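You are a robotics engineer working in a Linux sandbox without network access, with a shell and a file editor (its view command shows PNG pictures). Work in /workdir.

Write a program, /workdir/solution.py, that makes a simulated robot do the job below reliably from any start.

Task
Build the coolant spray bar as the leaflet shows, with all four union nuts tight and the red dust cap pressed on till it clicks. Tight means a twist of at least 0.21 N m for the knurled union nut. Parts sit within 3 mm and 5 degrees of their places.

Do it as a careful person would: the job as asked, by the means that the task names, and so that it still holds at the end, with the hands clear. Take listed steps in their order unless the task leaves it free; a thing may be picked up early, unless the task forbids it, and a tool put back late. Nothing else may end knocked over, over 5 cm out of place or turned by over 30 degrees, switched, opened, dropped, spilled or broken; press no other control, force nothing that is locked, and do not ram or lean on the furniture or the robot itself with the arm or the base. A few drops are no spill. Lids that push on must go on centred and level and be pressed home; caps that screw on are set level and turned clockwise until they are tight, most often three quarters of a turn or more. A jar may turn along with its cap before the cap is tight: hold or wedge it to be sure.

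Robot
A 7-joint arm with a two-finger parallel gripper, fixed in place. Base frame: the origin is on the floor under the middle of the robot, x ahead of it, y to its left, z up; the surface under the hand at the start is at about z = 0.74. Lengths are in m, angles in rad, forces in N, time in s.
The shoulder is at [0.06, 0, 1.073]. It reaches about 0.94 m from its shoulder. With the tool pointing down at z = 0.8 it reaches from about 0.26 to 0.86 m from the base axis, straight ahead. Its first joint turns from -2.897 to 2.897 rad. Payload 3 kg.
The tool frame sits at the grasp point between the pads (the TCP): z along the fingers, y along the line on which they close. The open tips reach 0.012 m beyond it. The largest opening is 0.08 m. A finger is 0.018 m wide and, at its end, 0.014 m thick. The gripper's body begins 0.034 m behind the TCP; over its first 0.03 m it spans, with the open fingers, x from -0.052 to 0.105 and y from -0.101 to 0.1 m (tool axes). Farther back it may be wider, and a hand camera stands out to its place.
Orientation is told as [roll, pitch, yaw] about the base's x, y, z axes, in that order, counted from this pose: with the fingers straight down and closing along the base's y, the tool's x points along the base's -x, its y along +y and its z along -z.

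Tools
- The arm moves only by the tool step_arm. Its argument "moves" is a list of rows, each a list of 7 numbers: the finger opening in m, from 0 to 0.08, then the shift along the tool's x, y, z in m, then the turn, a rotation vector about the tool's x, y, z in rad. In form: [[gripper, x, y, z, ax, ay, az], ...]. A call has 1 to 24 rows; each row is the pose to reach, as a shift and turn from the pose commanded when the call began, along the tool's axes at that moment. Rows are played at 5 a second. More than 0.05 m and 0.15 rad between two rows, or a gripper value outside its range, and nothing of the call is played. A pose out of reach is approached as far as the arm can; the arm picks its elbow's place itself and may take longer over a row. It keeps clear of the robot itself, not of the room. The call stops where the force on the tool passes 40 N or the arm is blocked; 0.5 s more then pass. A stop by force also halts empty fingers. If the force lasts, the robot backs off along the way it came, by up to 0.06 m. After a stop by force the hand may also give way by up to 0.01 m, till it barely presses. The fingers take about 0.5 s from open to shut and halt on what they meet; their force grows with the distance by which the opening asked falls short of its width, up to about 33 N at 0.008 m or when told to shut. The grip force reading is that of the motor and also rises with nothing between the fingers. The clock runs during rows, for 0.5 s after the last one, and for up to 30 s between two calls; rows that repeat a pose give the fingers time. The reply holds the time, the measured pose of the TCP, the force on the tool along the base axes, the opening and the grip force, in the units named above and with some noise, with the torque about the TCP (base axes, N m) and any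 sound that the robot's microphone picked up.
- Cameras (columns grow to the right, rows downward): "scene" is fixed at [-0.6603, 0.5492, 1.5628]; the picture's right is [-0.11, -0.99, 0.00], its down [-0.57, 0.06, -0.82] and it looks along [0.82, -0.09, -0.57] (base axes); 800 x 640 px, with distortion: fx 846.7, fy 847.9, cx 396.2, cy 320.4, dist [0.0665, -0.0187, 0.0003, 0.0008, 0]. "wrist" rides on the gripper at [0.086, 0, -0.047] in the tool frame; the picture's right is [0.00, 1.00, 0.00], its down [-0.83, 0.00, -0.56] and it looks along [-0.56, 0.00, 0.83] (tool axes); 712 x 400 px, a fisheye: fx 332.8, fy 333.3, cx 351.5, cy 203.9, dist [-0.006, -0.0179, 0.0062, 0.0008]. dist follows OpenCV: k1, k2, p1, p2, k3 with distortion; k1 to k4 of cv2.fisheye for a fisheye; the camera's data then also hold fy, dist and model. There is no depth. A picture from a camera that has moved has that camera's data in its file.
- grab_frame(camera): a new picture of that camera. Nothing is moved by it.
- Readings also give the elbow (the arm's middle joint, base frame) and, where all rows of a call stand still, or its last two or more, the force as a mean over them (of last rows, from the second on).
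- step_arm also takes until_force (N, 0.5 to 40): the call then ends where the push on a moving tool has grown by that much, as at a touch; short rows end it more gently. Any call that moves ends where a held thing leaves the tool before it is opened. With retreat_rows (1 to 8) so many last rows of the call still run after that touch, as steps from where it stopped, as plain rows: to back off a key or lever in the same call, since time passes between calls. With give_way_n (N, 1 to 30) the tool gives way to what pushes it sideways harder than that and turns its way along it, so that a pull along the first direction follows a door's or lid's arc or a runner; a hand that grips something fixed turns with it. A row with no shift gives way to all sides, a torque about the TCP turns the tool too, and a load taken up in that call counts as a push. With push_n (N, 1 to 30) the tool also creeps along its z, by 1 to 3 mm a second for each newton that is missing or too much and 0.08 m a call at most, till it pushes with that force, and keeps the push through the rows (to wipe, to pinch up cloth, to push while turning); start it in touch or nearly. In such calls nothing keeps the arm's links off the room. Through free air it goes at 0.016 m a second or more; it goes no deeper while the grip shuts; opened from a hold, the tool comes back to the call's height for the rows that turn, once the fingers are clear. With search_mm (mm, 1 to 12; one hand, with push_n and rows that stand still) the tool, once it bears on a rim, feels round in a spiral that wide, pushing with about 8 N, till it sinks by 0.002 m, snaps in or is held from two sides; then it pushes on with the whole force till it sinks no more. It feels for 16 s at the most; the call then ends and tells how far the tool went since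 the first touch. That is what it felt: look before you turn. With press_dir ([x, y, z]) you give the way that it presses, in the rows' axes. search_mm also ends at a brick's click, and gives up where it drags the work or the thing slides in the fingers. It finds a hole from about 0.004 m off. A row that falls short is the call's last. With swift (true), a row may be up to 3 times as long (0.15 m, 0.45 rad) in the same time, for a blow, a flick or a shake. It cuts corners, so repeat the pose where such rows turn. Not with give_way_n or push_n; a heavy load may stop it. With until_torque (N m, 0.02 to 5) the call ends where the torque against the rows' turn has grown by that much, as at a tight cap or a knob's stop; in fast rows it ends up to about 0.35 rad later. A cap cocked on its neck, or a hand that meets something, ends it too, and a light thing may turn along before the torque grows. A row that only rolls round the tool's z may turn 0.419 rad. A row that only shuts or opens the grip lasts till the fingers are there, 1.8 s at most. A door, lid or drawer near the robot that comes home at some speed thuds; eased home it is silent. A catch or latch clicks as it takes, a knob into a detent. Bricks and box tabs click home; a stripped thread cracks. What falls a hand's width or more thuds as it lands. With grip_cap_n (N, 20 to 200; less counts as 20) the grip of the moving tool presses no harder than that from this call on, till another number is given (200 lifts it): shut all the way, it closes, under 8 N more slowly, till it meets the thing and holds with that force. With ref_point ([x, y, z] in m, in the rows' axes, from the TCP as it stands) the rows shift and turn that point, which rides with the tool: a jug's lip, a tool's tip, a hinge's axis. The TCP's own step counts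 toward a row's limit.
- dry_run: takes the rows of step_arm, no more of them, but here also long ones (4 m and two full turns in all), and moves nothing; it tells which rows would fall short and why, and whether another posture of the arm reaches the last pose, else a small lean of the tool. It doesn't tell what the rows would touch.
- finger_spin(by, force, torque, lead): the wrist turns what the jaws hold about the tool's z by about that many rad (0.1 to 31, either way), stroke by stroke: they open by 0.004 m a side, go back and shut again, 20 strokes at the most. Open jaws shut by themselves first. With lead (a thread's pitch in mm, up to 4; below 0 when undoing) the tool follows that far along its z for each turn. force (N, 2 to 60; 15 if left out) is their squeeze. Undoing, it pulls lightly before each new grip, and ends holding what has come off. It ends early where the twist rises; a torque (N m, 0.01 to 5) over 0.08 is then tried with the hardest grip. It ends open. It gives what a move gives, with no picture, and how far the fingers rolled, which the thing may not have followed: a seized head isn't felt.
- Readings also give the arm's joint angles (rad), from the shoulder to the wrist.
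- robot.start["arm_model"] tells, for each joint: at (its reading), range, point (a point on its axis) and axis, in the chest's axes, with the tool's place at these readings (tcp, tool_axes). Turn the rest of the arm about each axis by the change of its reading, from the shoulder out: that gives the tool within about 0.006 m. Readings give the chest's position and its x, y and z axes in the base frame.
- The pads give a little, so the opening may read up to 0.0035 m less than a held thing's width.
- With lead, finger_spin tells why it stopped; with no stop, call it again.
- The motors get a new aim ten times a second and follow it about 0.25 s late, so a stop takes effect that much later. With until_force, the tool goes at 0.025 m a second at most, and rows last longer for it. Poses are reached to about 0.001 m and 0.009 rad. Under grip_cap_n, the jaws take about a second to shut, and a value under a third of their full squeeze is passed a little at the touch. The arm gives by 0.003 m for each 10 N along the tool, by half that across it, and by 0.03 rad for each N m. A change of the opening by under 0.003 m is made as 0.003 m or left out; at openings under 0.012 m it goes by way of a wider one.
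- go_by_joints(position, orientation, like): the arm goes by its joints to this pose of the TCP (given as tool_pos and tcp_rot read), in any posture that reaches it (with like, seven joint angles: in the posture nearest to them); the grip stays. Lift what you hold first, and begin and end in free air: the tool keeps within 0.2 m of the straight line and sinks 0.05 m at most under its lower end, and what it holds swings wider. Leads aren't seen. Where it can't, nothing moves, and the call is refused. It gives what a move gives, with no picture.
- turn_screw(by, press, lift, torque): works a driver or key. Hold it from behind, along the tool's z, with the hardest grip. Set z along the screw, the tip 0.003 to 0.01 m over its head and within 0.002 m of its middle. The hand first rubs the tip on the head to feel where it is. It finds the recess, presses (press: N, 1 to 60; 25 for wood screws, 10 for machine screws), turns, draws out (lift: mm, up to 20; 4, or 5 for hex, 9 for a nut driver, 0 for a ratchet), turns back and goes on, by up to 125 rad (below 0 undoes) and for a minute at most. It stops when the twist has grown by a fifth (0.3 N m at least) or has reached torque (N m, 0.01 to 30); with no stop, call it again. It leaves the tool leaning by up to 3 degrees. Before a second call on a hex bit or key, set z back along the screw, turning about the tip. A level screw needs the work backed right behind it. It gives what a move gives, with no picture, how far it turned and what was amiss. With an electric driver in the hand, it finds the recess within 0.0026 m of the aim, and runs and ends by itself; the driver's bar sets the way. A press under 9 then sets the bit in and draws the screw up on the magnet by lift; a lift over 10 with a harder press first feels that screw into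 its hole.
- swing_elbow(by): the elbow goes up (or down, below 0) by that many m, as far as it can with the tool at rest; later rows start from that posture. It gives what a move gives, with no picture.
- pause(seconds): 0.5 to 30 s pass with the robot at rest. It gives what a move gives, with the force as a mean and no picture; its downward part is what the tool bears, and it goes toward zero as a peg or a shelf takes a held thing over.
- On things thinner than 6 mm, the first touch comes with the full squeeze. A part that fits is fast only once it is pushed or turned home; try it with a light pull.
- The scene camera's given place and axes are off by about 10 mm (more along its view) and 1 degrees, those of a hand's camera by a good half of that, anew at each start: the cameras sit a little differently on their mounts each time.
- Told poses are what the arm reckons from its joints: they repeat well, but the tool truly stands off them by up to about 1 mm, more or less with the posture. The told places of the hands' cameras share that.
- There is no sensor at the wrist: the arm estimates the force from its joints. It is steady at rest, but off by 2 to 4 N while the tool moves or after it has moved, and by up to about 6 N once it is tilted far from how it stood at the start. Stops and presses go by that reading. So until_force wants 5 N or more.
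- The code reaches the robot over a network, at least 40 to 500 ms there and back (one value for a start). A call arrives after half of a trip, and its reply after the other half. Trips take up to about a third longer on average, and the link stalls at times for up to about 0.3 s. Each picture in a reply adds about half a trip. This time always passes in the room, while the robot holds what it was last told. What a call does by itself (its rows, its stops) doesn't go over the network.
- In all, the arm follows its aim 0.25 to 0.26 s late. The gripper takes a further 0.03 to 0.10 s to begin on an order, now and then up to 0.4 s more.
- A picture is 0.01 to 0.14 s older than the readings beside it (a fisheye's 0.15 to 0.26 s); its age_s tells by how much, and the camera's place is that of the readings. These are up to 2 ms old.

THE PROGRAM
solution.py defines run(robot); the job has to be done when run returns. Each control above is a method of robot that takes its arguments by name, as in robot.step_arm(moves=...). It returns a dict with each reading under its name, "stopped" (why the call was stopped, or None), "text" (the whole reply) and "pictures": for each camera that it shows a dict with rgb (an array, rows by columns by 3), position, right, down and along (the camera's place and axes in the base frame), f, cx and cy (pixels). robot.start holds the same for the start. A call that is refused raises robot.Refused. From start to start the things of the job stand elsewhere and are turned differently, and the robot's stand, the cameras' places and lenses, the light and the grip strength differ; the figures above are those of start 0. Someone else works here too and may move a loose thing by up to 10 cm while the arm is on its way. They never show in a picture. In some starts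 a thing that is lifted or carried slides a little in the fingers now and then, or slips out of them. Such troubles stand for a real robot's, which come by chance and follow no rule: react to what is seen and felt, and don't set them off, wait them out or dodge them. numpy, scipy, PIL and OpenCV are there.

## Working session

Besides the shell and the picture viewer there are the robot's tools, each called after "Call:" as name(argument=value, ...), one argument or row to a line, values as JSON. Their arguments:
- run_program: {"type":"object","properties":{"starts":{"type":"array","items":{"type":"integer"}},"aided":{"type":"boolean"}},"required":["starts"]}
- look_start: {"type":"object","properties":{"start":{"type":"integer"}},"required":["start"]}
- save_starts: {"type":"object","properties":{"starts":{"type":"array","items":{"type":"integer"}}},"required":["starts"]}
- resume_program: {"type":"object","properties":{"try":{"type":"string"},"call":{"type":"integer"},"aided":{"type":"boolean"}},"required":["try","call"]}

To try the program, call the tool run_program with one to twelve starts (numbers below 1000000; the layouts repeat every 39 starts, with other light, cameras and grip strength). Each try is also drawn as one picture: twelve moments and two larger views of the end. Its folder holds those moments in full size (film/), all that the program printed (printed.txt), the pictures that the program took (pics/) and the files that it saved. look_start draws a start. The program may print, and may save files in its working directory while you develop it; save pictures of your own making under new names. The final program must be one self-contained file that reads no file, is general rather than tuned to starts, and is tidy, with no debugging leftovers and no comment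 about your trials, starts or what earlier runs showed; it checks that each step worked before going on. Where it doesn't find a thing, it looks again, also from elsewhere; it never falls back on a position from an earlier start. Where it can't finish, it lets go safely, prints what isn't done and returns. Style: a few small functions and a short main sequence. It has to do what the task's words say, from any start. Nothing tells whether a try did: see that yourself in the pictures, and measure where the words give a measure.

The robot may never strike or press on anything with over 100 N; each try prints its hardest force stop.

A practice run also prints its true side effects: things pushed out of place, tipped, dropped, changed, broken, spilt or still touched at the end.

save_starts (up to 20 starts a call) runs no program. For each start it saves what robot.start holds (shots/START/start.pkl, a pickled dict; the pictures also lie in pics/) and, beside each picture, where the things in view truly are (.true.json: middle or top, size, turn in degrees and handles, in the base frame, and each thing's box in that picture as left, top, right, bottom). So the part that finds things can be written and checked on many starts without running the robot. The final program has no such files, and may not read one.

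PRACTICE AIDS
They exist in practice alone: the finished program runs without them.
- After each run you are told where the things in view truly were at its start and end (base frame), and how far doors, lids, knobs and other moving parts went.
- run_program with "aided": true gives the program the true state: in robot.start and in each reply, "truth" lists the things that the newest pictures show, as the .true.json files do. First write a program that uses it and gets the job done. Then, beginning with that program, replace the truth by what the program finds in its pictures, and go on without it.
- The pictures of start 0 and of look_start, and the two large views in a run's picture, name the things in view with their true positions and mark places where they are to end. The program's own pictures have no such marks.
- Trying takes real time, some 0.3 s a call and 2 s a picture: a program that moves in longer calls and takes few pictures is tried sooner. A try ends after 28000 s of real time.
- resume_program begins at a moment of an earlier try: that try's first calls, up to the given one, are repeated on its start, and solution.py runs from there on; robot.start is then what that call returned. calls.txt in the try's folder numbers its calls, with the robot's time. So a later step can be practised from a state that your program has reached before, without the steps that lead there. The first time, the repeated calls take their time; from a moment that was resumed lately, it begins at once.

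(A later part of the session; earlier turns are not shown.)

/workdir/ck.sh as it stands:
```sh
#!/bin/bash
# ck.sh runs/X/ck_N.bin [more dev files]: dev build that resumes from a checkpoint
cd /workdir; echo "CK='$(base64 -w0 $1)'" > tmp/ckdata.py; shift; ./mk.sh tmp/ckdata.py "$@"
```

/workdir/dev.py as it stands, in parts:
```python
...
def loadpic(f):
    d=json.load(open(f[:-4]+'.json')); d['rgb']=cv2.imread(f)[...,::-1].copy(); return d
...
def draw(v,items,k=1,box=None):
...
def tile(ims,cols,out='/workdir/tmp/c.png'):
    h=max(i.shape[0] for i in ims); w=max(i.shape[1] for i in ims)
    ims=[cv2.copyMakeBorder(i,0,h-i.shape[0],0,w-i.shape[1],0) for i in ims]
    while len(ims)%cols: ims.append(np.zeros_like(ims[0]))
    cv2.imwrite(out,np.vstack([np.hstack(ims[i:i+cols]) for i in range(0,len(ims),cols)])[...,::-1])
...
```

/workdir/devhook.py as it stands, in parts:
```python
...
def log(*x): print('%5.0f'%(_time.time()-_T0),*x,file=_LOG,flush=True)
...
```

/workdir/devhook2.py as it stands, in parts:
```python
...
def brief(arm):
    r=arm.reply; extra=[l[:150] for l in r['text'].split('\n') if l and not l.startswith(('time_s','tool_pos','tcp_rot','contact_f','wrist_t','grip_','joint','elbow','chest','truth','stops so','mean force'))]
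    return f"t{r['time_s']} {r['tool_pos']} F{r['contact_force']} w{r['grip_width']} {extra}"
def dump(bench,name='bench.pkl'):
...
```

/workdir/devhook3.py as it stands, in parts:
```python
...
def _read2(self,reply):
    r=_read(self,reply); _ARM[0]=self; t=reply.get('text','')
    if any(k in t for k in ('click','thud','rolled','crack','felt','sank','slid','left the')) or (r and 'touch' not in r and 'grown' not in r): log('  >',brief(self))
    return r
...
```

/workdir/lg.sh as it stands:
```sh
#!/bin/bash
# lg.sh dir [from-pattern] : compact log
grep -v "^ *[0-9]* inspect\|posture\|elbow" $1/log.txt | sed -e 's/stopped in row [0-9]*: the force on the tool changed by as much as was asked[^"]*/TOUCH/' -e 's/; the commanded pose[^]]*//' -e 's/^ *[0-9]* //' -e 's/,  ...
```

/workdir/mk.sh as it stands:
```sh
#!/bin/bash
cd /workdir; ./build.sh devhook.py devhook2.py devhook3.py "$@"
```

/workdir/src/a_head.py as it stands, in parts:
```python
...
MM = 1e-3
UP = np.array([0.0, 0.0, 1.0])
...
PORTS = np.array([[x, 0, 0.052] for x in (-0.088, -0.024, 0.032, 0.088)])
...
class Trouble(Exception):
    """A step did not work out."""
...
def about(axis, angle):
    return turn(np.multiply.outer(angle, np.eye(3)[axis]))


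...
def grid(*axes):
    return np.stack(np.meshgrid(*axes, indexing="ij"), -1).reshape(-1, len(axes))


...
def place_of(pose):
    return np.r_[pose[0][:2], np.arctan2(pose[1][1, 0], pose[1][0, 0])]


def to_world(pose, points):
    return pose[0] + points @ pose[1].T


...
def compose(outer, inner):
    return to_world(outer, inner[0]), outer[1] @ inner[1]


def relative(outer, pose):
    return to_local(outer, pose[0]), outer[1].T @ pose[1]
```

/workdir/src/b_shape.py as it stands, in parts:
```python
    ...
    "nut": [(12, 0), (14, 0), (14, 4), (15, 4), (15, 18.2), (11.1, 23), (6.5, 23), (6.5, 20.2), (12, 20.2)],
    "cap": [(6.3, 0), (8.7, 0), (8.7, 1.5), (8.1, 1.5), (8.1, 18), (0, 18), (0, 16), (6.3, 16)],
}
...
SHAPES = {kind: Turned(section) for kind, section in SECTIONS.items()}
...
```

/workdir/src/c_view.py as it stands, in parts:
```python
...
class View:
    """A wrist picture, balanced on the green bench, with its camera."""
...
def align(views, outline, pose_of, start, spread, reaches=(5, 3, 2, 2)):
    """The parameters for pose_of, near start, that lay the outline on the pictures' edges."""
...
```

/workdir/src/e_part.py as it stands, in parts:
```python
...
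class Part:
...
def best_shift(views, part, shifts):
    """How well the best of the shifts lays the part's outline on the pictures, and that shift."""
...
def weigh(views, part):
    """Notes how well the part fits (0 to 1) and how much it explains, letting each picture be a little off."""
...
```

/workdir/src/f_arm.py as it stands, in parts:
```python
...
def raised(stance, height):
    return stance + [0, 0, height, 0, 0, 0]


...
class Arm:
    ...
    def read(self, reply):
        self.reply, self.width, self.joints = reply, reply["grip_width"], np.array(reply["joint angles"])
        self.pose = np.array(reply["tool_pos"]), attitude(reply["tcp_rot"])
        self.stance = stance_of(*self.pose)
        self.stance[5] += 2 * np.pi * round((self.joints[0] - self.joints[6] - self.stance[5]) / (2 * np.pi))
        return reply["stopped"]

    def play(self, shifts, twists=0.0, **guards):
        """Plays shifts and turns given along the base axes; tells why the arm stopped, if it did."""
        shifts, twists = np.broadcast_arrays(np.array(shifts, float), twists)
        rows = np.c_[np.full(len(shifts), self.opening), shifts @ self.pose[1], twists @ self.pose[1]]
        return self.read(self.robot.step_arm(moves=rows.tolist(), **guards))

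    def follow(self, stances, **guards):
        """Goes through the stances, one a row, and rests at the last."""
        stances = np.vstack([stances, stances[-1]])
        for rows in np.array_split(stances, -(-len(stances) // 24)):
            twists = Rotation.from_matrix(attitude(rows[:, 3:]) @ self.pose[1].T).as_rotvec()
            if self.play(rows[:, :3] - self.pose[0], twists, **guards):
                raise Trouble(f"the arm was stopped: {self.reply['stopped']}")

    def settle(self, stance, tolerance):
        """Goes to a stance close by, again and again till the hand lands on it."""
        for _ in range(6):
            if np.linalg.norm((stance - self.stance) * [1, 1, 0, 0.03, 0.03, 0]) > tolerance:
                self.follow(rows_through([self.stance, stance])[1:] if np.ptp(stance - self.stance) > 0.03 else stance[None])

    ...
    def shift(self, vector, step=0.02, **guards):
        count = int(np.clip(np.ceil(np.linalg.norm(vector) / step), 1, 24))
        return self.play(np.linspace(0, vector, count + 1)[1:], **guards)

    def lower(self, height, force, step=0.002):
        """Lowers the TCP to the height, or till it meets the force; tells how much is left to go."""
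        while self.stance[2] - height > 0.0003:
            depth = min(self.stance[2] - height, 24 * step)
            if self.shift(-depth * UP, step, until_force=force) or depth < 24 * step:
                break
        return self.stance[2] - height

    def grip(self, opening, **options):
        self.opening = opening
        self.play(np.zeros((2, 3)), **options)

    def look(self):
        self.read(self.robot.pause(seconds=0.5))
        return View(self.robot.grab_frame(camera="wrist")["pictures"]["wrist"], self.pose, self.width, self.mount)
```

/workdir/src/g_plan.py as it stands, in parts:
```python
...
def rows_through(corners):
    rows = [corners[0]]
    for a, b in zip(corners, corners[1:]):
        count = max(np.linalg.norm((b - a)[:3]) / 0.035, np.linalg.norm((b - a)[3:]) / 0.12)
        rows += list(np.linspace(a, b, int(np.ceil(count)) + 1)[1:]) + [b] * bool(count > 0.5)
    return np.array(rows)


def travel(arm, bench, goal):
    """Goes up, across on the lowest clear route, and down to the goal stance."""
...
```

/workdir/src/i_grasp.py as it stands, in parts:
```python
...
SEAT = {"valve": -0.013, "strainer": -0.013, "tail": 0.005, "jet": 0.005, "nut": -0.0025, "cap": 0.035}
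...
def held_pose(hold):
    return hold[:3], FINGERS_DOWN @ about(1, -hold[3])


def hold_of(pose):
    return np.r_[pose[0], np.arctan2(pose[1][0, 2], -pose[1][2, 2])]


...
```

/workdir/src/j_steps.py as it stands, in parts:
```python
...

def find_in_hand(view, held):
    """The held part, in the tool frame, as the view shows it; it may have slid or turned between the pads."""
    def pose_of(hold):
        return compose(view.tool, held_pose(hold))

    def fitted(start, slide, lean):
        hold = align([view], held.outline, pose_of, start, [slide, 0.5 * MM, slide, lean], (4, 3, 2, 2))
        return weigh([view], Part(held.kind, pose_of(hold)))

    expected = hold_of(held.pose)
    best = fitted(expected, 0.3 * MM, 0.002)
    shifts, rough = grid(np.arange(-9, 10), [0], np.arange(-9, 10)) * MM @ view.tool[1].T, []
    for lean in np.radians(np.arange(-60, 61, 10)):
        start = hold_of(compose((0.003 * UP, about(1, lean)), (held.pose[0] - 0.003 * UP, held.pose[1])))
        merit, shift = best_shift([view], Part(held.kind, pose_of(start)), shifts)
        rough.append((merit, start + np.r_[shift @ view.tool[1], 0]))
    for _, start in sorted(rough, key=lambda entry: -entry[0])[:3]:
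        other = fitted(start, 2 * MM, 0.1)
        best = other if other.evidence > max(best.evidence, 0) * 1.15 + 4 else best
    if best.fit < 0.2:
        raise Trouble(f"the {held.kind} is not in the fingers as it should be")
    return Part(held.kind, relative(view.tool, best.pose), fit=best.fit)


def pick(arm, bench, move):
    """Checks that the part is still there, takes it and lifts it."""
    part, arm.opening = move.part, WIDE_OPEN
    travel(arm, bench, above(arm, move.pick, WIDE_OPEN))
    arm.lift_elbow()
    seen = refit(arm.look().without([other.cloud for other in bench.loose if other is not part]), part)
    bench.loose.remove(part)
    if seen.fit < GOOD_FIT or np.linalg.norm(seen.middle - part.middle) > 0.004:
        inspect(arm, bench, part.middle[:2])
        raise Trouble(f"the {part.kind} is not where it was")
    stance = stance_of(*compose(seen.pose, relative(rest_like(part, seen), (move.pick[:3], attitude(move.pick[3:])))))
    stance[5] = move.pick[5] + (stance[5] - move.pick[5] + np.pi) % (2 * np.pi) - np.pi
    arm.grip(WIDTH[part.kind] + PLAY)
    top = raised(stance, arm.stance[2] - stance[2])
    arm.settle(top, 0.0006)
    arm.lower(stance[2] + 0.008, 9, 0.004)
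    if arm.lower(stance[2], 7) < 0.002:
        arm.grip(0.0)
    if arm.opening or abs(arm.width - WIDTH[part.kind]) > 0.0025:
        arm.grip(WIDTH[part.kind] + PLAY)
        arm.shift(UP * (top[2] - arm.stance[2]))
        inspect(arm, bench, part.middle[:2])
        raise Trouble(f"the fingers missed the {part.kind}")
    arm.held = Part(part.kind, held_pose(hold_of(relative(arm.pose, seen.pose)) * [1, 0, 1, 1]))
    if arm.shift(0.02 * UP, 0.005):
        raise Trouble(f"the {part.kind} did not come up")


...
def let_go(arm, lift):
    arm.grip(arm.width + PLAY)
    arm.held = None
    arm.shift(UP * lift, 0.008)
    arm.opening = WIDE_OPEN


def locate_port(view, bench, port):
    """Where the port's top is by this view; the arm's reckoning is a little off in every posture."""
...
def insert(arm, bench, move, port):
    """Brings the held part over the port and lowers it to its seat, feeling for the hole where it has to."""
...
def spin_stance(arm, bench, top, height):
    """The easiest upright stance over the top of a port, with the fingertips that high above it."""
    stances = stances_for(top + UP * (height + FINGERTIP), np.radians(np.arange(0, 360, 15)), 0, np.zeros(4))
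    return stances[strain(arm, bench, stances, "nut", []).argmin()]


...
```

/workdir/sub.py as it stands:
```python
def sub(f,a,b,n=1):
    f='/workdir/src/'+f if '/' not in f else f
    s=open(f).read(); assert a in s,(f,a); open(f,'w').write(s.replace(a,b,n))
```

```bash
cd /workdir && ./lg.sh runs/017_start0 "PICK tail" | grep -v "lower 0.7\|  port\|picked\|INSERT\|IS_SEATED\|CK\|refit" | head -90; echo; ./lg.sh runs/017_start27 "PICK nut" | grep -v "lower 0.7\|  port\|picked\|INSERT\|IS_SEATED\|refit"| head -50
```

```text
  inhand [-0.7,0.0,25.9] -0.0 f0.32 [425.5,361.1,838.7]  TRUE [425.0,362.0,839.0] t0
  aim [426.9,361.2,823.2] [  0.   -0.  225.1]
  > t424.6 [0.4267,0.3611,0.8251] F[-1.3,1.0,0.2] w0.0112 ["TOUCH"]
  lower 0.8237 left 1.4 t424.6 [0.4267,0.3611,0.8251] F[-1.3,1.0,0.2] w0.0112 ["TOUCH"]
  seated tail [-0.2,-0.3,0.3] f0.64  TRUE [425.0,361.0,819.0] t0
  inhand [-0.2,0.2,19.7] -0.0 f0.32 [433.4,423.0,825.6]  TRUE [432.0,424.0,826.0] t0
  aim [435.1,424.3,816.8] [  0.   -0.  224.7]
  lower 0.8173 left 0.1 t453.8 [0.4359,0.4244,0.8174] F[-1.2,1.5,3.6] w0.0112 []
  seated jet [0.1,-0.5,0.7] f0.66  TRUE [434.0,424.0,810.0] t0
  inhand [-16.6,0.2,15.9] 73.9 f0.38 [442.0,479.8,826.8]  TRUE [441.0,480.0,828.0] t1
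  aim [431.1,479.4,817.5] [  0.   73.9 180. ]
  lower 0.8180 left -0.0 t494.8 [0.4311,0.4801,0.818] F[0.3,-1.6,2.5] w0.0106 []
  seated jet [0.4,-0.1,-0.2] f0.81  TRUE [441.0,480.0,810.0] t0
PUT_DOWN 519.7
  inhand [15.8,-0.1,6.1] -94.0 f0.39 [322.8,616.3,816.2]  TRUE [322.0,616.0,816.0] t102
  done put_down None
  inhand [10.4,0.1,21.6] -50.1 f0.59 [449.1,534.4,828.1]  TRUE [448.0,534.0,828.0] t1
  aim [439.8,532.9,819.3] [  0.  -50.1  15.4]
  lower 0.8198 left -0.1 t583.4 [0.4395,0.5335,0.8197] F[-0.5,1.3,6.3] w0.0106 []
  seated jet [-0.0,0.4,0.8] f0.60  TRUE [448.0,536.0,810.0] t0
  inhand [-0.8,0.1,21.1] 0.3 f0.59 [426.6,360.6,864.8]  TRUE [425.0,360.0,864.0] t0
  seated tail [0.5,0.1,0.0] f0.61  TRUE [425.0,361.0,819.0] t0
  aim [426.2,360.8,811.0] [ 0.   0.3 15.2]
  > t619.9 [0.4265,0.3606,0.811] F[-0.1,1.2,1.1] w0.029 ["TOUCH"]
  lower 0.8115 left -0.5 t619.9 [0.4265,0.3606,0.811] F[-0.1,1.2,1.1] w0.029 ["TOUCH"]
  seated nut [0.4,-0.1,-0.1] f0.54  TRUE [425.0,361.0,801.0] t0
TIGHTEN 623.4
  lower 0.8142 left 0.7 t630.6 [0.4267,0.361,0.8149] F[0.5,-1.4,1.0] w0.0399 []
  > t693.5 [0.4266,0.3604,0.811] F[-0.7,1.0,1.6] w0.0452 ['fingers rolled: 17.628','strokes: 7']
  > t752.1 [0.4264,0.3604,0.8098] F[-1.4,0.9,1.9] w0.0452 ['fingers rolled: 9.687','strokes: 6','stopped: the twist at the wrist rose to the torque asked for']
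  inhand [-0.6,0.0,20.0] 0.4 f0.62 [435.8,425.9,848.7]  TRUE [435.0,426.0,848.0] t1
  seated jet [-0.2,0.4,0.0] f0.55  TRUE [433.0,424.0,810.0] t0
  aim [434.7,424.0,809.5] [-0.   0.4 74.9]
  > t781.8 [0.4349,0.4242,0.8103] F[-0.9,-0.4,1.0] w0.029 ["TOUCH"]
  lower 0.8100 left 0.3 t781.8 [0.4349,0.4242,0.8103] F[-0.9,-0.4,1.0] w0.029 ["TOUCH"]
  seated nut [-0.0,0.2,0.2] f0.51  TRUE [434.0,424.0,801.0] t0
TIGHTEN 785.4
  lower 0.8142 left 0.1 t795.1 [0.435,0.4245,0.8143] F[-2.0,1.5,1.7] w0.0403 []
  > t858.4 [0.4348,0.4243,0.8115] F[-1.3,0.0,0.2] w0.0452 ['fingers rolled: 18.5','strokes: 7']
  > t923.2 [0.4347,0.4242,0.8101] F[-1.0,-0.2,1.9] w0.0452 ['fingers rolled: 9.495','strokes: 7','stopped: the twist at the wrist rose to the torque asked for']
  inhand [0.0,-0.0,20.9] -0.2 f0.64 [442.2,480.2,847.9]  TRUE [441.0,480.0,848.0] t0
  seated jet [-0.1,0.4,0.0] f0.60  TRUE [441.0,480.0,810.0] t0
  aim [442.1,480.1,810.4] [ 0.  -0.2 90. ]
  > t949.6 [0.442,0.4802,0.8113] F[-0.9,0.1,0.9] w0.0287 ["TOUCH"]
  lower 0.8109 left 0.4 t949.6 [0.442,0.4802,0.8113] F[-0.9,0.1,0.9] w0.0287 ["TOUCH"]
  seated nut [-0.1,0.2,0.2] f0.52  TRUE [441.0,480.0,801.0] t0
TIGHTEN 953.4
  lower 0.8142 left -0.7 t962.1 [0.4413,0.4798,0.8135] F[1.8,0.3,2.1] w0.0399 []
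  > t1026.0 [0.4416,0.4804,0.8107] F[-0.3,0.6,0.3] w0.0452 ['fingers rolled: 18.675','strokes: 7']
  > t1073.7 [0.442,0.4794,0.8091] F[-0.9,-0.1,0.4] w0.0452 ['fingers rolled: 8.727','strokes: 5','stopped: the twist at the wrist rose to the torque asked for']
  inhand [-6.2,0.2,20.9] 3.9 f0.60 [449.5,535.2,848.8]  TRUE [448.0,536.0,849.0] t0
  seated jet [-0.1,-0.3,0.0] f0.59  TRUE [448.0,536.0,810.0] t0
  aim [445.8,538.5,810.6] [ -0.    3.9 -45. ]
  > t1101.7 [0.4464,0.5384,0.8115] F[-1.1,0.4,2.7] w0.029 ["TOUCH"]
  lower 0.8111 left 0.4 t1101.7 [0.4464,0.5384,0.8115] F[-1.1,0.4,2.7] w0.029 ["TOUCH"]
  seated nut [0.1,-0.1,0.5] f0.61  TRUE [448.0,535.0,801.0] t0
TIGHTEN 1105.4
  lower 0.8142 left -0.6 t1114.6 [0.4495,0.5351,0.8136] F[-0.5,1.1,2.8] w0.0403 []
  > t1176.9 [0.4493,0.5356,0.8109] F[-1.9,-1.1,-0.4] w0.0452 ['fingers rolled: 16.406','strokes: 6']
  > t1234.7 [0.4496,0.5355,0.8095] F[-0.5,0.4,1.0] w0.0452 ['fingers rolled: 11.153','strokes: 6','stopped: the twist at the wrist rose to the torque asked for']
  inhand [-7.3,0.1,15.7] 8.1 f0.40 [425.7,361.4,864.3]  TRUE [425.0,361.0,864.0] t0
  seated tail [0.3,0.1,0.0] f0.62  TRUE [425.0,361.0,819.0] t0
  aim [421.2,360.2,843.9] [-0.   8.1 15. ]
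  lower 0.8519 left 0.1 t1263.6 [0.4207,0.3598,0.852] F[-0.3,2.9,-0.2] w0.0162 []
PRESS_CAP 1265.9
  > t1274.9 [0.4262,0.3619,0.857] F[-1.7,1.1,4.3] w0.0 ["TOUCH"]
  lower 0.8552 left 1.8 t1274.9 [0.4262,0.3619,0.857] F[-1.7,1.1,4.3] w0.0 ["TOUCH"]
  ! press_cap Refused('35 is not a number from 1 to 30')
Traceback (most recent call last):
File "solution.py",line 1504,in run
try: main(robot)
~~~~^^^^^^^
File "solution.py",line 1502,in main
else: _run(Proxy(robot))
~~~~^^^^^^^^^^^^^^
File "solution.py",line 1379,in run
work(arm,bench)
~~~~^^^^^^^^^^^^
File "solution.py",line 1387,in work
advance(arm,bench)
~~~~~~~^^^^^^^^^^^^
File "solution.py",line 1431,in g
try: r=f(*a,**k)
~^^^^^^^^
File "solution.py",line 1363,in advance
press_cap(arm,bench)
~~~~~~~~~^^^^^^^^^^^^
File "solution.py",line 1431,in g
try: r=f(*a,**k)
~^^^^^^^^

PICK nut [689.0,11.7,769.5] t0 f0.67 -> nut [565.2,379.2,801.2] t0 f0.00 hold [0.0,0.0,21.0] 0 pitch [0. 0.] t 511.6
  inhand [-0.6,0.1,20.5] 0.0 f0.64 [567.2,380.0,865.0]  TRUE [567.0,380.0,865.0] t0
  seated tail [0.7,0.2,0.0] f0.64  TRUE [565.0,379.0,819.0] t0
  aim [565.4,378.9,810.2] [ 0.   0.  -0.1]
  > t543.1 [0.5656,0.3791,0.8107] F[-1.4,-1.0,0.0] w0.0292 ["TOUCH"]
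  lower 0.8107 left -0.0 t543.1 [0.5656,0.3791,0.8107] F[-1.4,-1.0,0.0] w0.0292 ["TOUCH"]
  seated nut [0.6,-0.2,-0.1] f0.52  TRUE [565.0,379.0,801.0] t0
TIGHTEN 547.0
  lower 0.8142 left -0.0 t553.0 [0.5656,0.3794,0.8142] F[0.9,0.2,1.0] w0.0373 []
  > t615.5 [0.5653,0.3793,0.8107] F[-0.2,-0.4,-0.4] w0.0455 ['fingers rolled: 17.279','strokes: 7']
  > t698.6 [0.5651,0.3788,0.8086] F[-0.2,-1.9,0.5] w0.046 ['fingers rolled: 14.748','strokes: 8']
  > t773.2 [0.5655,0.3776,0.8069] F[-1.5,0.8,0.1] w0.046 ['fingers rolled: 15.376','strokes: 8','stopped: the twist at the wrist rose to the torque asked for']
CK 342 
PICK nut [596.7,108.2,769.5] t0 f0.65 -> nut [502.3,367.1,801.2] t0 f0.00 hold [0.0,0.0,21.0] 0 pitch [0. 0.] t 776.0
  inhand [0.1,0.1,21.3] 0.1 f0.56 [501.5,366.7,847.6]  TRUE [501.0,366.0,847.0] t0
  seated jet [-0.3,-0.1,-0.0] f0.25  TRUE [505.0,368.0,807.0] t96
  aim [502.5,366.6,811.2] [ 0.   0.1 30.1]
  > t804.3 [0.5031,0.3671,0.832] F[-1.0,1.6,1.0] w0.029 ["TOUCH"]
  lower 0.8117 left 20.3 t804.3 [0.5031,0.3671,0.832] F[-1.0,1.6,1.0] w0.029 ["TOUCH"]
  > t822.8 [0.5038,0.3682,0.8306] F[-1.5,-0.1,1.3] w0.029 ["TOUCH"]
  lower 0.8117 left 18.9 t822.8 [0.5038,0.3682,0.8306] F[-1.5,-0.1,1.3] w0.029 ["TOUCH"]
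  ! insert Trouble('the nut does not go in')
RECOVER 822.8
PUT_DOWN 824.7
  inhand [-3.8,0.1,20.8] 13.1 f0.59 [470.0,455.4,819.3]  TRUE [469.0,456.0,819.0] t13
  done put_down None
CK 378 
PICK nut [717.3,147.8,769.5] t0 f0.65 -> nut [502.3,367.1,801.2] t0 f0.00 hold [0.0,0.0,21.0] 0 pitch [0. 0.] t 849.4
  inhand [-0.0,0.1,21.1] 0.3 f0.65 [501.4,365.6,848.5]  TRUE [501.0,365.0,848.0] t1
  seated jet [0.5,0.0,0.0] f0.17  TRUE [506.0,369.0,807.0] t98
  aim [502.7,366.8,810.5] [ 0.   0.3 75.5]
  > t877.1 [0.5033,0.3672,0.8337] F[1.0,0.5,0.4] w0.0292 ["TOUCH"]
  lower 0.8110 left 22.7 t877.1 [0.5033,0.3672,0.8337] F[1.0,0.5,0.4] w0.0292 ["TOUCH"]
  > t895.5 [0.5035,0.3681,0.8305] F[-0.8,-1.3,2.9] w0.0292 ["TOUCH"]
  lower 0.8110 left 19.5 t895.5 [0.5035,0.3681,0.8305] F[-0.8,-1.3,2.9] w0.0292 ["TOUCH"]
  ! insert Trouble('the nut does not go in')
RECOVER 895.5
PUT_DOWN 897.5
  inhand [-3.5,0.1,20.7] 11.9 f0.58 [548.6,281.2,819.4]  TRUE [548.0,280.0,819.0] t12
  done put_down None
CK 412 
PICK nut [548.3,282.4,751.5] t0 f0.60 -> nut [502.3,367.1,801.2] t0 f0.00 hold [0.0,0.0,21.0] 0 pitch [0. 0.] t 920.1
  inhand [-0.3,0.1,21.1] -0.1 f0.58 [502.7,367.5,846.7]  TRUE [502.0,368.0,847.0] t0
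  seated jet [0.6,-0.5,0.0] f0.24  TRUE [504.0,371.0,806.0] t99
  aim [502.1,367.0,811.1] [  0.   -0.1 -45.1]
  > t946.5 [0.502,0.368,0.8333] F[1.2,1.5,2.2] w0.0292 ["TOUCH"]
  lower 0.8116 left 21.7 t946.5 [0.502,0.368,0.8333] F[1.2,1.5,2.2] w0.0292 ["TOUCH"]
  > t964.9 [0.5008,0.3725,0.8296] F[2.1,-1.3,2.1] w0.0292 ["TOUCH"]
  lower 0.8116 left 18.0 t964.9 [0.5008,0.3725,0.8296] F[2.1,-1.3,2.1] w0.0292 ["TOUCH"]
  ! insert Trouble('the nut does not go in')
```

```bash
cd /workdir
sed -i "s/if any(k in t for k in ('click',/if any(k in t for k in ('heard',/" devhook3.py
cat > tmp/x4.py <<'EOF'
def tq(arm): return arm.reply['wrist_torque']
def nutyaw(arm,top):
    arm.look(); T=[t for t in arm.truth if 'nut' in t['name'] and np.linalg.norm(np.subtract(t['centre'][:2],top[:2]))<.01]; B=[t for t in arm.truth if 'body' in t['name']]
    return [(t['centre'],t['yaw'],t['tilt']) for t in T+B]
def tighten(arm,bench,port):
    top=locate_port(arm.look(),bench,port); arm.opening=.038
    yaw=place_of(bench.bar)[2]; yaw=arm.stance[5]+(yaw-arm.stance[5]+np.pi/2)%np.pi-np.pi/2
    st=np.r_[top[:2],.808,0,0,yaw+.95]; arm.follow(rows_through([arm.stance,raised(st,.035)])); arm.settle(raised(st,.035),.0004); arm.lower(st[2],8,.003)
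    log('start',nutyaw(arm,top))
    for i in range(22):
        arm.grip(0.0); f0=arm.reply['contact_force']; t0=tq(arm)
        u=np.linspace(0,1,15)[1:,None]
        s=arm.play(-UP*u*.0007,-UP*u*1.9,until_torque=.12)
        log(i,'F0',f0,'T0',t0[2],'turned',round(st[5]-arm.stance[5],2),'T',tq(arm),brief(arm)[:90],s and s[:60])
        if s:
            log(nutyaw(arm,top),tq(arm))
            for k in range(12):
                arm.play([[0,0,0]]*3,-UP*.06*np.array([[.5],[1],[1]])); a=tq(arm)[2]; r=nutyaw(arm,top); log('   ',round(st[5]-arm.stance[5],3),a,tq(arm),arm.reply['contact_force'],arm.reply['grip_force'],r)
        arm.grip(.038); log('  open T',tq(arm))
        arm.follow(rows_through([arm.stance,st])[1:])
        if s: break
    log(nutyaw(arm,top))
    let_go(arm,.04)
def press_cap(arm,bench):
    arm.opening = 0.0
    stance = spin_stance(arm, bench, to_world(bench.bar, PORTS[0]), SEAT["cap"] + SHAPES["cap"].height)
    travel(arm, bench, raised(stance, 0.03))
    stance[:2] = locate_port(arm.look(), bench, 0)[:2]
    arm.settle(raised(stance, 0.03), 0.0005)
    arm.lower(stance[2]+.007, 6)
    for k in range(12):
        arm.play([-UP*.001]*3); log(brief(arm),arm.reply.get('mean force'))
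        if arm.reply['contact_force'][2]>20: break
    arm.shift(UP*.04); arm.opening=.08; arm.look(); log([t for t in arm.truth if 'cap' in t['name']])
EOF
./ck.sh runs/017_start6/ck_427.bin tmp/x4.py; sed -n 425,429p runs/017_start6/calls.txt
```

```text
1542 solution.py
425 1084.5 s finger_spin
426 1085.8 s step_arm
427 1087.4 s step_arm
428 1090.3 s step_arm
429 1091.5 s pause
```

Call:
resume_program(
  try="runs/017_start6",
  call=427,
  aided=true,
)

```text
start 6: the program ran to its end; ended at 1252 s after 126 calls; force stops 0; side effects: none; picture: runs/018_start6/film.png
truly, at the start (base frame, m): spray bar body middle [0.714, -0.052, 0.766], turned -132.0 degrees; white check valve middle [0.539, 0.101, 0.751], turned 87.0 degrees; steel hose tail middle [0.695, 0.28, 0.776], turned 85.0 degrees; blue strainer middle [0.549, 0.249, 0.751], turned 0.0 degrees; brass spray jet middle [0.626, 0.109, 0.752], turned -69.0 degrees; blue strainer middle [0.533, 0.174, 0.751], turned -87.0 degrees; brass spray jet middle [0.695, 0.16, 0.767], turned -129.0 degrees; blue strainer middle [0.615, 0.28, 0.756], turned -112.0 degrees; brass spray jet middle [0.522, 0.319, 0.752], turned 54.0 degrees; knurled union nut middle [0.565, -0.274, 0.769], turned 14.0 degrees; knurled union nut middle [0.573, -0.358, 0.769], turned 19.0 degrees; knurled union nut middle [0.671, -0.216, 0.769], turned -114.0 degrees; knurled union nut middle [0.629, -0.323, 0.769], turned 161.0 degrees; red dust cap middle [0.669, -0.473, 0.749], turned -179.0 degrees; black parts board middle [0.66, 0.25, 0.749], turned -90.0 degrees; black parts board middle [0.66, -0.32, 0.749], turned -90.0 degrees
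truly, at the end (base frame, m): spray bar body middle [0.714, -0.052, 0.766], turned -132.0 degrees; steel hose tail middle [0.773, 0.013, 0.819], turned 84.0 degrees; brass spray jet middle [0.729, -0.034, 0.81], turned -146.0 degrees; brass spray jet middle [0.692, -0.076, 0.81], turned -133.0 degrees; brass spray jet middle [0.655, -0.118, 0.81], turned 54.0 degrees; knurled union nut middle [0.73, -0.034, 0.795], turned 4.0 degrees; knurled union nut middle [0.692, -0.076, 0.795], turned 6.0 degrees; knurled union nut middle [0.655, -0.118, 0.801], turned 119.0 degrees; knurled union nut middle [0.773, 0.013, 0.795], turned 148.0 degrees; red dust cap middle [0.706, 0.046, 0.749], turned -53.0 degrees; spray bar leaflet middle [0.936, -0.132, 0.873], turned -89.0 degrees; black parts board middle [0.66, 0.25, 0.749], turned -90.0 degrees; black parts board middle [0.66, -0.32, 0.749], turned -90.0 degrees
```

```bash
cd /workdir; W=260 ./lg.sh runs/018_start6 "IS_SEATED" | head -70
```

```text
IS_SEATED 1113.8
  port [654.8,-116.6,791.7] d [-0.3,0.4,-0.0]
  seated nut [0.1,-0.0,0.3] f0.56  TRUE [655.0,-118.0,801.0] t0
  port [654.7,-116.7,791.7] d [-0.4,0.3,-0.0]
  lower 0.8080 left 0.1 t1126.6 [0.6552,-0.1168,0.8081] F[-0.4,1.6,1.1] w0.0369 []
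start [([0.655,-0.118,0.801],-84.0,0),([0.714,-0.052,0.766],-132.0,0)]
0 F0 [-2.3,0.9,1.0] T0 0.12 turned 1.9 T [-0.31,0.0,0.12] t1133.0 [0.6547,-0.1167,0.8077] F[-0.4,2.2,0.2] w0.0291 [] None
  open T [-0.29,-0.01,0.13]
  > t1141.3 [0.6548,-0.1168,0.8076] F[-1.5,1.8,-0.7] w0.0291 ['stopped in row 3: the torque grew by the amount asked]
1 F0 [-0.1,0.2,-0.9] T0 -0.02 turned 0.11 T [-0.27,-0.02,-0.04] t1141.3 [0.6548,-0.1168,0.8076] F[-1.5,1.8,-0.7] w0.0291 ['stopped in row 3: the torqu stopped in row 3: the torque grew by the amount asked; the c
[([0.655,-0.118,0.801],161.0,0),([0.714,-0.052,0.766],-132.0,0)] [-0.26,-0.04,-0.05]
    0.173 0.04 [-0.16,-0.11,0.04] [-1.1,1.0,0.2] 29.5 [([0.655,-0.118,0.801],157.0,0),([0.714,-0.052,0.766],-132.0,0)]
    0.229 0.08 [-0.12,0.17,0.06] [-0.2,1.0,-0.6] 28.9 [([0.655,-0.118,0.801],154.0,0),([0.714,-0.052,0.766],-132.0,0)]
    0.293 0.15 [-0.27,0.02,0.15] [-1.1,1.8,0.8] 28.8 [([0.655,-0.118,0.801],150.0,0),([0.714,-0.052,0.766],-132.0,0)]
    0.351 0.01 [-0.29,-0.07,0.01] [-1.4,0.5,-0.4] 28.6 [([0.655,-0.118,0.801],147.0,0),([0.714,-0.052,0.766],-132.0,0)]
    0.414 0.01 [-0.27,0.35,0.0] [1.7,1.6,-0.7] 28.8 [([0.655,-0.118,0.801],143.0,0),([0.714,-0.052,0.766],-132.0,0)]
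    0.475 0.07 [-0.13,0.22,0.07] [0.3,1.4,1.8] 29.2 [([0.655,-0.118,0.801],140.0,0),([0.714,-0.052,0.766],-132.0,0)]
    0.531 0.19 [-0.13,-0.25,0.19] [-3.2,1.8,-0.2] 28.3 [([0.655,-0.118,0.801],137.0,0),([0.714,-0.052,0.766],-132.0,0)]
    0.593 0.12 [-0.32,0.04,0.12] [-0.6,1.0,-0.5] 28.9 [([0.655,-0.118,0.801],133.0,0),([0.714,-0.052,0.766],-132.0,0)]
    0.655 0.13 [-0.26,-0.03,0.12] [-0.4,0.9,-0.5] 29.3 [([0.655,-0.118,0.801],130.0,0),([0.714,-0.052,0.766],-132.0,0)]
    0.71 0.08 [-0.21,-0.23,0.1] [-1.8,2.0,-0.4] 29.1 [([0.655,-0.118,0.801],126.0,0),([0.714,-0.052,0.766],-132.0,0)]
    0.773 0.08 [-0.24,0.05,0.07] [-1.2,1.7,-0.4] 28.8 [([0.655,-0.118,0.801],123.0,0),([0.714,-0.052,0.766],-132.0,0)]
    0.833 0.0 [-0.07,0.1,-0.02] [-0.5,0.8,0.2] 29.5 [([0.655,-0.118,0.801],119.0,0),([0.714,-0.052,0.766],-132.0,0)]
  open T [-0.07,0.11,-0.01]
[([0.655,-0.118,0.801],119.0,0),([0.714,-0.052,0.766],-132.0,0)]
CK 502 
PICK cap [669.7,-471.9,749.0] t0 f0.52 -> cap [772.7,13.9,835.7] t0 f0.00 hold [0.0,0.0,16.0] 0 pitch [0. 0.] t 1181.8
  refit cap [669.8,-472.6,749.0] t0 f0.49  TRUE [669.0,-473.0,749.0] t0
  lower 0.7640 left -0.4 t1194.3 [0.6696,-0.4728,0.7636] F[-1.5,1.2,0.3] w0.0239 []
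  lower 0.7560 left 0.0 t1195.7 [0.6697,-0.4728,0.756] F[-1.5,-0.2,-1.1] w0.0239 []
  picked [-0.2,-0.0,16.3] t1198.4 [0.67,-0.4728,0.776] F[-0.2,0.5,-2.3] w0.0164 []
INSERT 1198.4
  inhand [-0.1,-0.7,12.8] 50.8 f0.62 [774.7,6.9,864.1]  TRUE [772.0,14.0,865.0] t1
  port [772.2,13.8,791.6] d [-0.5,-0.1,-0.1]
  seated tail [0.0,0.3,0.0] f0.57  TRUE [773.0,13.0,819.0] t0
  aim [769.1,23.4,834.8] [ -0.   50.8 104.9]
  inhand [-0.1,-1.1,12.7] 50.8 f0.49 [772.2,15.5,855.7]  TRUE [770.0,19.0,851.0] t62
  port [772.1,14.4,791.4] d [-0.7,0.5,-0.4]
  seated tail [0.0,0.0,0.0] f0.00  TRUE [773.0,13.0,819.0] t0
  aim [768.5,23.5,834.5] [  0.   50.8 105. ]
  > t1222.1 [0.7679,0.0231,0.853] F[-0.1,4.1,0.1] w0.0164 ["TOUCH"]
  lower 0.8425 left 10.5 t1222.1 [0.7679,0.0231,0.853] F[-0.1,4.1,0.1] w0.0164 ["TOUCH"]
  port [772.1,14.0,791.8] d [-0.6,0.1,0.1]
  lower 0.8637 left 0.3 t1234.8 [0.7717,0.0141,0.864] F[0.1,0.4,-1.8] w0.0 []
t1236.0 [0.7718,0.0139,0.8627] F[0.8,0.6,-0.6] w0.0 [] [0.79,0.64,-0.65]
t1237.2 [0.7718,0.014,0.8618] F[1.9,-1.0,0.2] w0.0 [] [1.67,-0.82,0.14]
t1238.6 [0.7719,0.0139,0.861] F[1.3,-1.0,-0.4] w0.0 [] [1.21,-0.96,-0.28]
t1239.8 [0.7718,0.0138,0.8599] F[2.4,-1.9,0.3] w0.0 [] [2.28,-1.95,0.28]
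t1241.1 [0.7718,0.0139,0.8589] F[0.8,-1.2,0.3] w0.0 [] [0.99,-1.21,0.47]
t1242.3 [0.7718,0.014,0.858] F[1.1,0.3,0.5] w0.0 [] [1.13,0.32,0.48]
t1243.5 [0.7717,0.0141,0.8571] F[0.3,0.8,0.5] w0.0 [] [0.22,0.79,0.47]
t1244.8 [0.7719,0.0138,0.8559] F[0.9,0.8,-1.0] w0.0 [] [0.92,0.69,-0.85]
t1246.0 [0.7718,0.0138,0.8549] F[-0.8,0.4,0.1] w0.0 [] [-0.78,0.34,0.03]
t1247.2 [0.7718,0.0138,0.8541] F[-1.7,0.9,1.5] w0.0 [] [-1.6,0.95,1.22]
t1248.5 [0.772,0.014,0.8532] F[-1.0,1.5,0.3] w0.0 [] [-1.02,1.44,0.31]
t1249.7 [0.7717,0.0139,0.8521] F[-0.3,0.4,-0.5] w0.0 [] [-0.37,0.57,-0.57]
[{'name': 'red dust cap','centre': [0.706,0.046,0.749],'size': [0.017,0.017,0.018],'yaw': -53.0,'tilt': 90,'foot_top_z': [0.739,0.758]}]
end 1251.9
```

```bash
cd /workdir
cat > tmp/t15.py <<'EOF'
import sys; sys.path.insert(0,'/workdir')
from dev import *
import dev
def loadres(d):
    L=[json.loads(l) for l in open(d+'/views.jsonl')]; F=sorted(glob.glob(d+'/pics/*_wrist.png'),key=lambda f:int(os.path.basename(f).split('_')[0]))[-len(L):]
    return [View(loadpic(f),(np.array(l['p']),np.array(l['R'])),l['w'],np.array(l['mount'])) for l,f in zip(L,F) if l['tag']=='aim']
V=loadres('runs/018_start6')[1:]+loadres('runs/017_start6')[-1:]
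ims=[]
for v in V:
    ps=[weigh([v],Part('cap',compose(v.tool,held_pose(np.array([x*MM,y*MM,z*MM,np.radians(l)]))))) for x,y,z,l in [(-.2,0,16.3,0),(-.1,-.7,12.8,50.8)]]
    print([(p.fit,p.evidence) for p in ps])
    ims.append(draw(v,[(p.outline,p.pose,c) for p,c in zip(ps,[(0,255,255),(255,0,255)])],4,(351,350,50)))
tile(ims,3)
EOF
python3 tmp/t15.py
```

```text
[(np.float64(0.39649314183030687), np.float64(17.695243116620915)), (np.float64(0.6114138923482012), np.float64(26.38321414141869))]
[(np.float64(0.2517703009815966), np.float64(5.69374843970564)), (np.float64(0.46369830319300354), np.float64(15.813674436282271))]
[(np.float64(0.352367316340023), np.float64(14.862226086809866)), (np.float64(0.5144616474124574), np.float64(19.04123861369693))]
```

View /workdir/tmp/c.png

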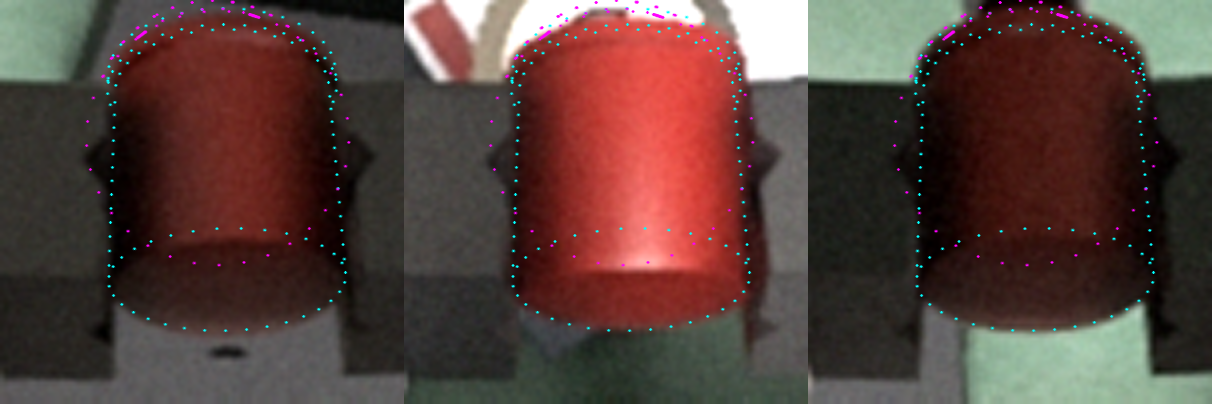

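```bash
cd /workdir && python3 - <<'EOF'
from sub import sub
s=open('src/j_steps.py').read()
a=s.index('def find_in_hand'); b=s.index('def pick(')
s=s[:a]+'''def find_in_hand(view, held):
    """The held part, in the tool frame, as the view shows it; it may have slid or turned between the pads."""
    def pose_of(hold):
        return compose(view.tool, held_pose(hold))

    def merit(start, slide, lean):
        hold = align([view], held.outline, pose_of, start, [slide, 0.3 * MM, slide, lean], (4, 3, 2, 2))
        part = weigh([view], Part(held.kind, pose_of(hold)))
        return part.evidence - 20 * abs(hold - expected)[3] - 40 * lean - 500 * np.linalg.norm((hold - expected)[:3]), part

    expected, rough = hold_of(held.pose), []
    shifts = grid(np.arange(-9, 10), [0], np.arange(-9, 10)) * MM @ view.tool[1].T
    for lean in np.radians(np.arange(-60, 61, 10)):
        start = hold_of(compose((0.003 * UP, about(1, lean)), (held.pose[0] - 0.003 * UP, held.pose[1])))
        score, shift = best_shift([view], Part(held.kind, pose_of(start)), shifts)
        rough.append((score + 1000 * (lean == 0), start + np.r_[shift @ view.tool[1], 0]))
    starts = [start for _, start in sorted(rough, key=lambda entry: -entry[0])[:4]]
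    fits = [merit(start, 0.3 * MM, 0.002) for start in (expected, starts[0])] + [merit(start, 2 * MM, 0.1) for start in starts]
    best = max(fits, key=lambda entry: entry[0])[1]
    if best.fit < 0.2:
        raise Trouble(f"the {held.kind} is not in the fingers as it should be")
    return Part(held.kind, relative(view.tool, best.pose), fit=best.fit)


'''+s[b:]
open('src/j_steps.py','w').write(s)
sub('b_shape.py','(8.1, 18), (0, 18)','(7.7, 18), (0, 18)')
s=open('tmp/x4.py').read()
a=s.index('    for i in range(22):'); b=s.index('    log(nutyaw(arm,top))\n    let_go')
s=s[:a]+'''    for i in range(17):
        arm.grip(0.0); t0=tq(arm)[2]
        u=np.linspace(0,1,12)[1:,None]
        s=arm.play(-UP*u*.0007,-UP*u*1.5); T=[tq(arm)[2]]
        for k in range(5):
            arm.play([[0,0,0]],-UP*.08); T.append(tq(arm)[2])
        log(i,'T0',t0,'T',T,round(np.mean(T),3),arm.reply['contact_force'],arm.reply['grip_force'],arm.width,s and s[:60])
        arm.grip(.038); log('     open',tq(arm)[2],nutyaw(arm,top))
        arm.follow(rows_through([arm.stance,st])[1:])
'''+s[b:]
open('tmp/x4.py','w').write(s)
EOF
./ck.sh runs/017_start6/ck_427.bin tmp/x4.py
```

```text
1539 solution.py
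```

Call:
resume_program(
  try="runs/017_start6",
  call=427,
  aided=true,
)

```text
start 6: the program ran to its end; ended at 1447 s after 257 calls; force stops 0; side effects: none; picture: runs/019_start6/film.png
truly, at the start (base frame, m): spray bar body middle [0.714, -0.052, 0.766], turned -132.0 degrees; white check valve middle [0.539, 0.101, 0.751], turned 87.0 degrees; steel hose tail middle [0.695, 0.28, 0.776], turned 85.0 degrees; blue strainer middle [0.549, 0.249, 0.751], turned 0.0 degrees; brass spray jet middle [0.626, 0.109, 0.752], turned -69.0 degrees; blue strainer middle [0.533, 0.174, 0.751], turned -87.0 degrees; brass spray jet middle [0.695, 0.16, 0.767], turned -129.0 degrees; blue strainer middle [0.615, 0.28, 0.756], turned -112.0 degrees; brass spray jet middle [0.522, 0.319, 0.752], turned 54.0 degrees; knurled union nut middle [0.565, -0.274, 0.769], turned 14.0 degrees; knurled union nut middle [0.573, -0.358, 0.769], turned 19.0 degrees; knurled union nut middle [0.671, -0.216, 0.769], turned -114.0 degrees; knurled union nut middle [0.629, -0.323, 0.769], turned 161.0 degrees; red dust cap middle [0.669, -0.473, 0.749], turned -179.0 degrees; black parts board middle [0.66, 0.25, 0.749], turned -90.0 degrees; black parts board middle [0.66, -0.32, 0.749], turned -90.0 degrees
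truly, at the end (base frame, m): spray bar body middle [0.713, -0.052, 0.766], turned -132.0 degrees; steel hose tail middle [0.773, 0.013, 0.819], turned 84.0 degrees; brass spray jet middle [0.729, -0.034, 0.81], turned -146.0 degrees; brass spray jet middle [0.692, -0.076, 0.81], turned -134.0 degrees; brass spray jet middle [0.654, -0.117, 0.81], turned 50.0 degrees; knurled union nut middle [0.73, -0.035, 0.795], turned 4.0 degrees; knurled union nut middle [0.692, -0.076, 0.795], turned 6.0 degrees; knurled union nut middle [0.654, -0.118, 0.795], turned -106.0 degrees; knurled union nut middle [0.773, 0.013, 0.795], turned 148.0 degrees; red dust cap middle [0.773, 0.012, 0.835], turned -176.0 degrees; spray bar leaflet middle [0.936, -0.132, 0.873], turned -89.0 degrees; black parts board middle [0.66, 0.25, 0.749], turned -90.0 degrees; black parts board middle [0.66, -0.32, 0.749], turned -90.0 degrees
```

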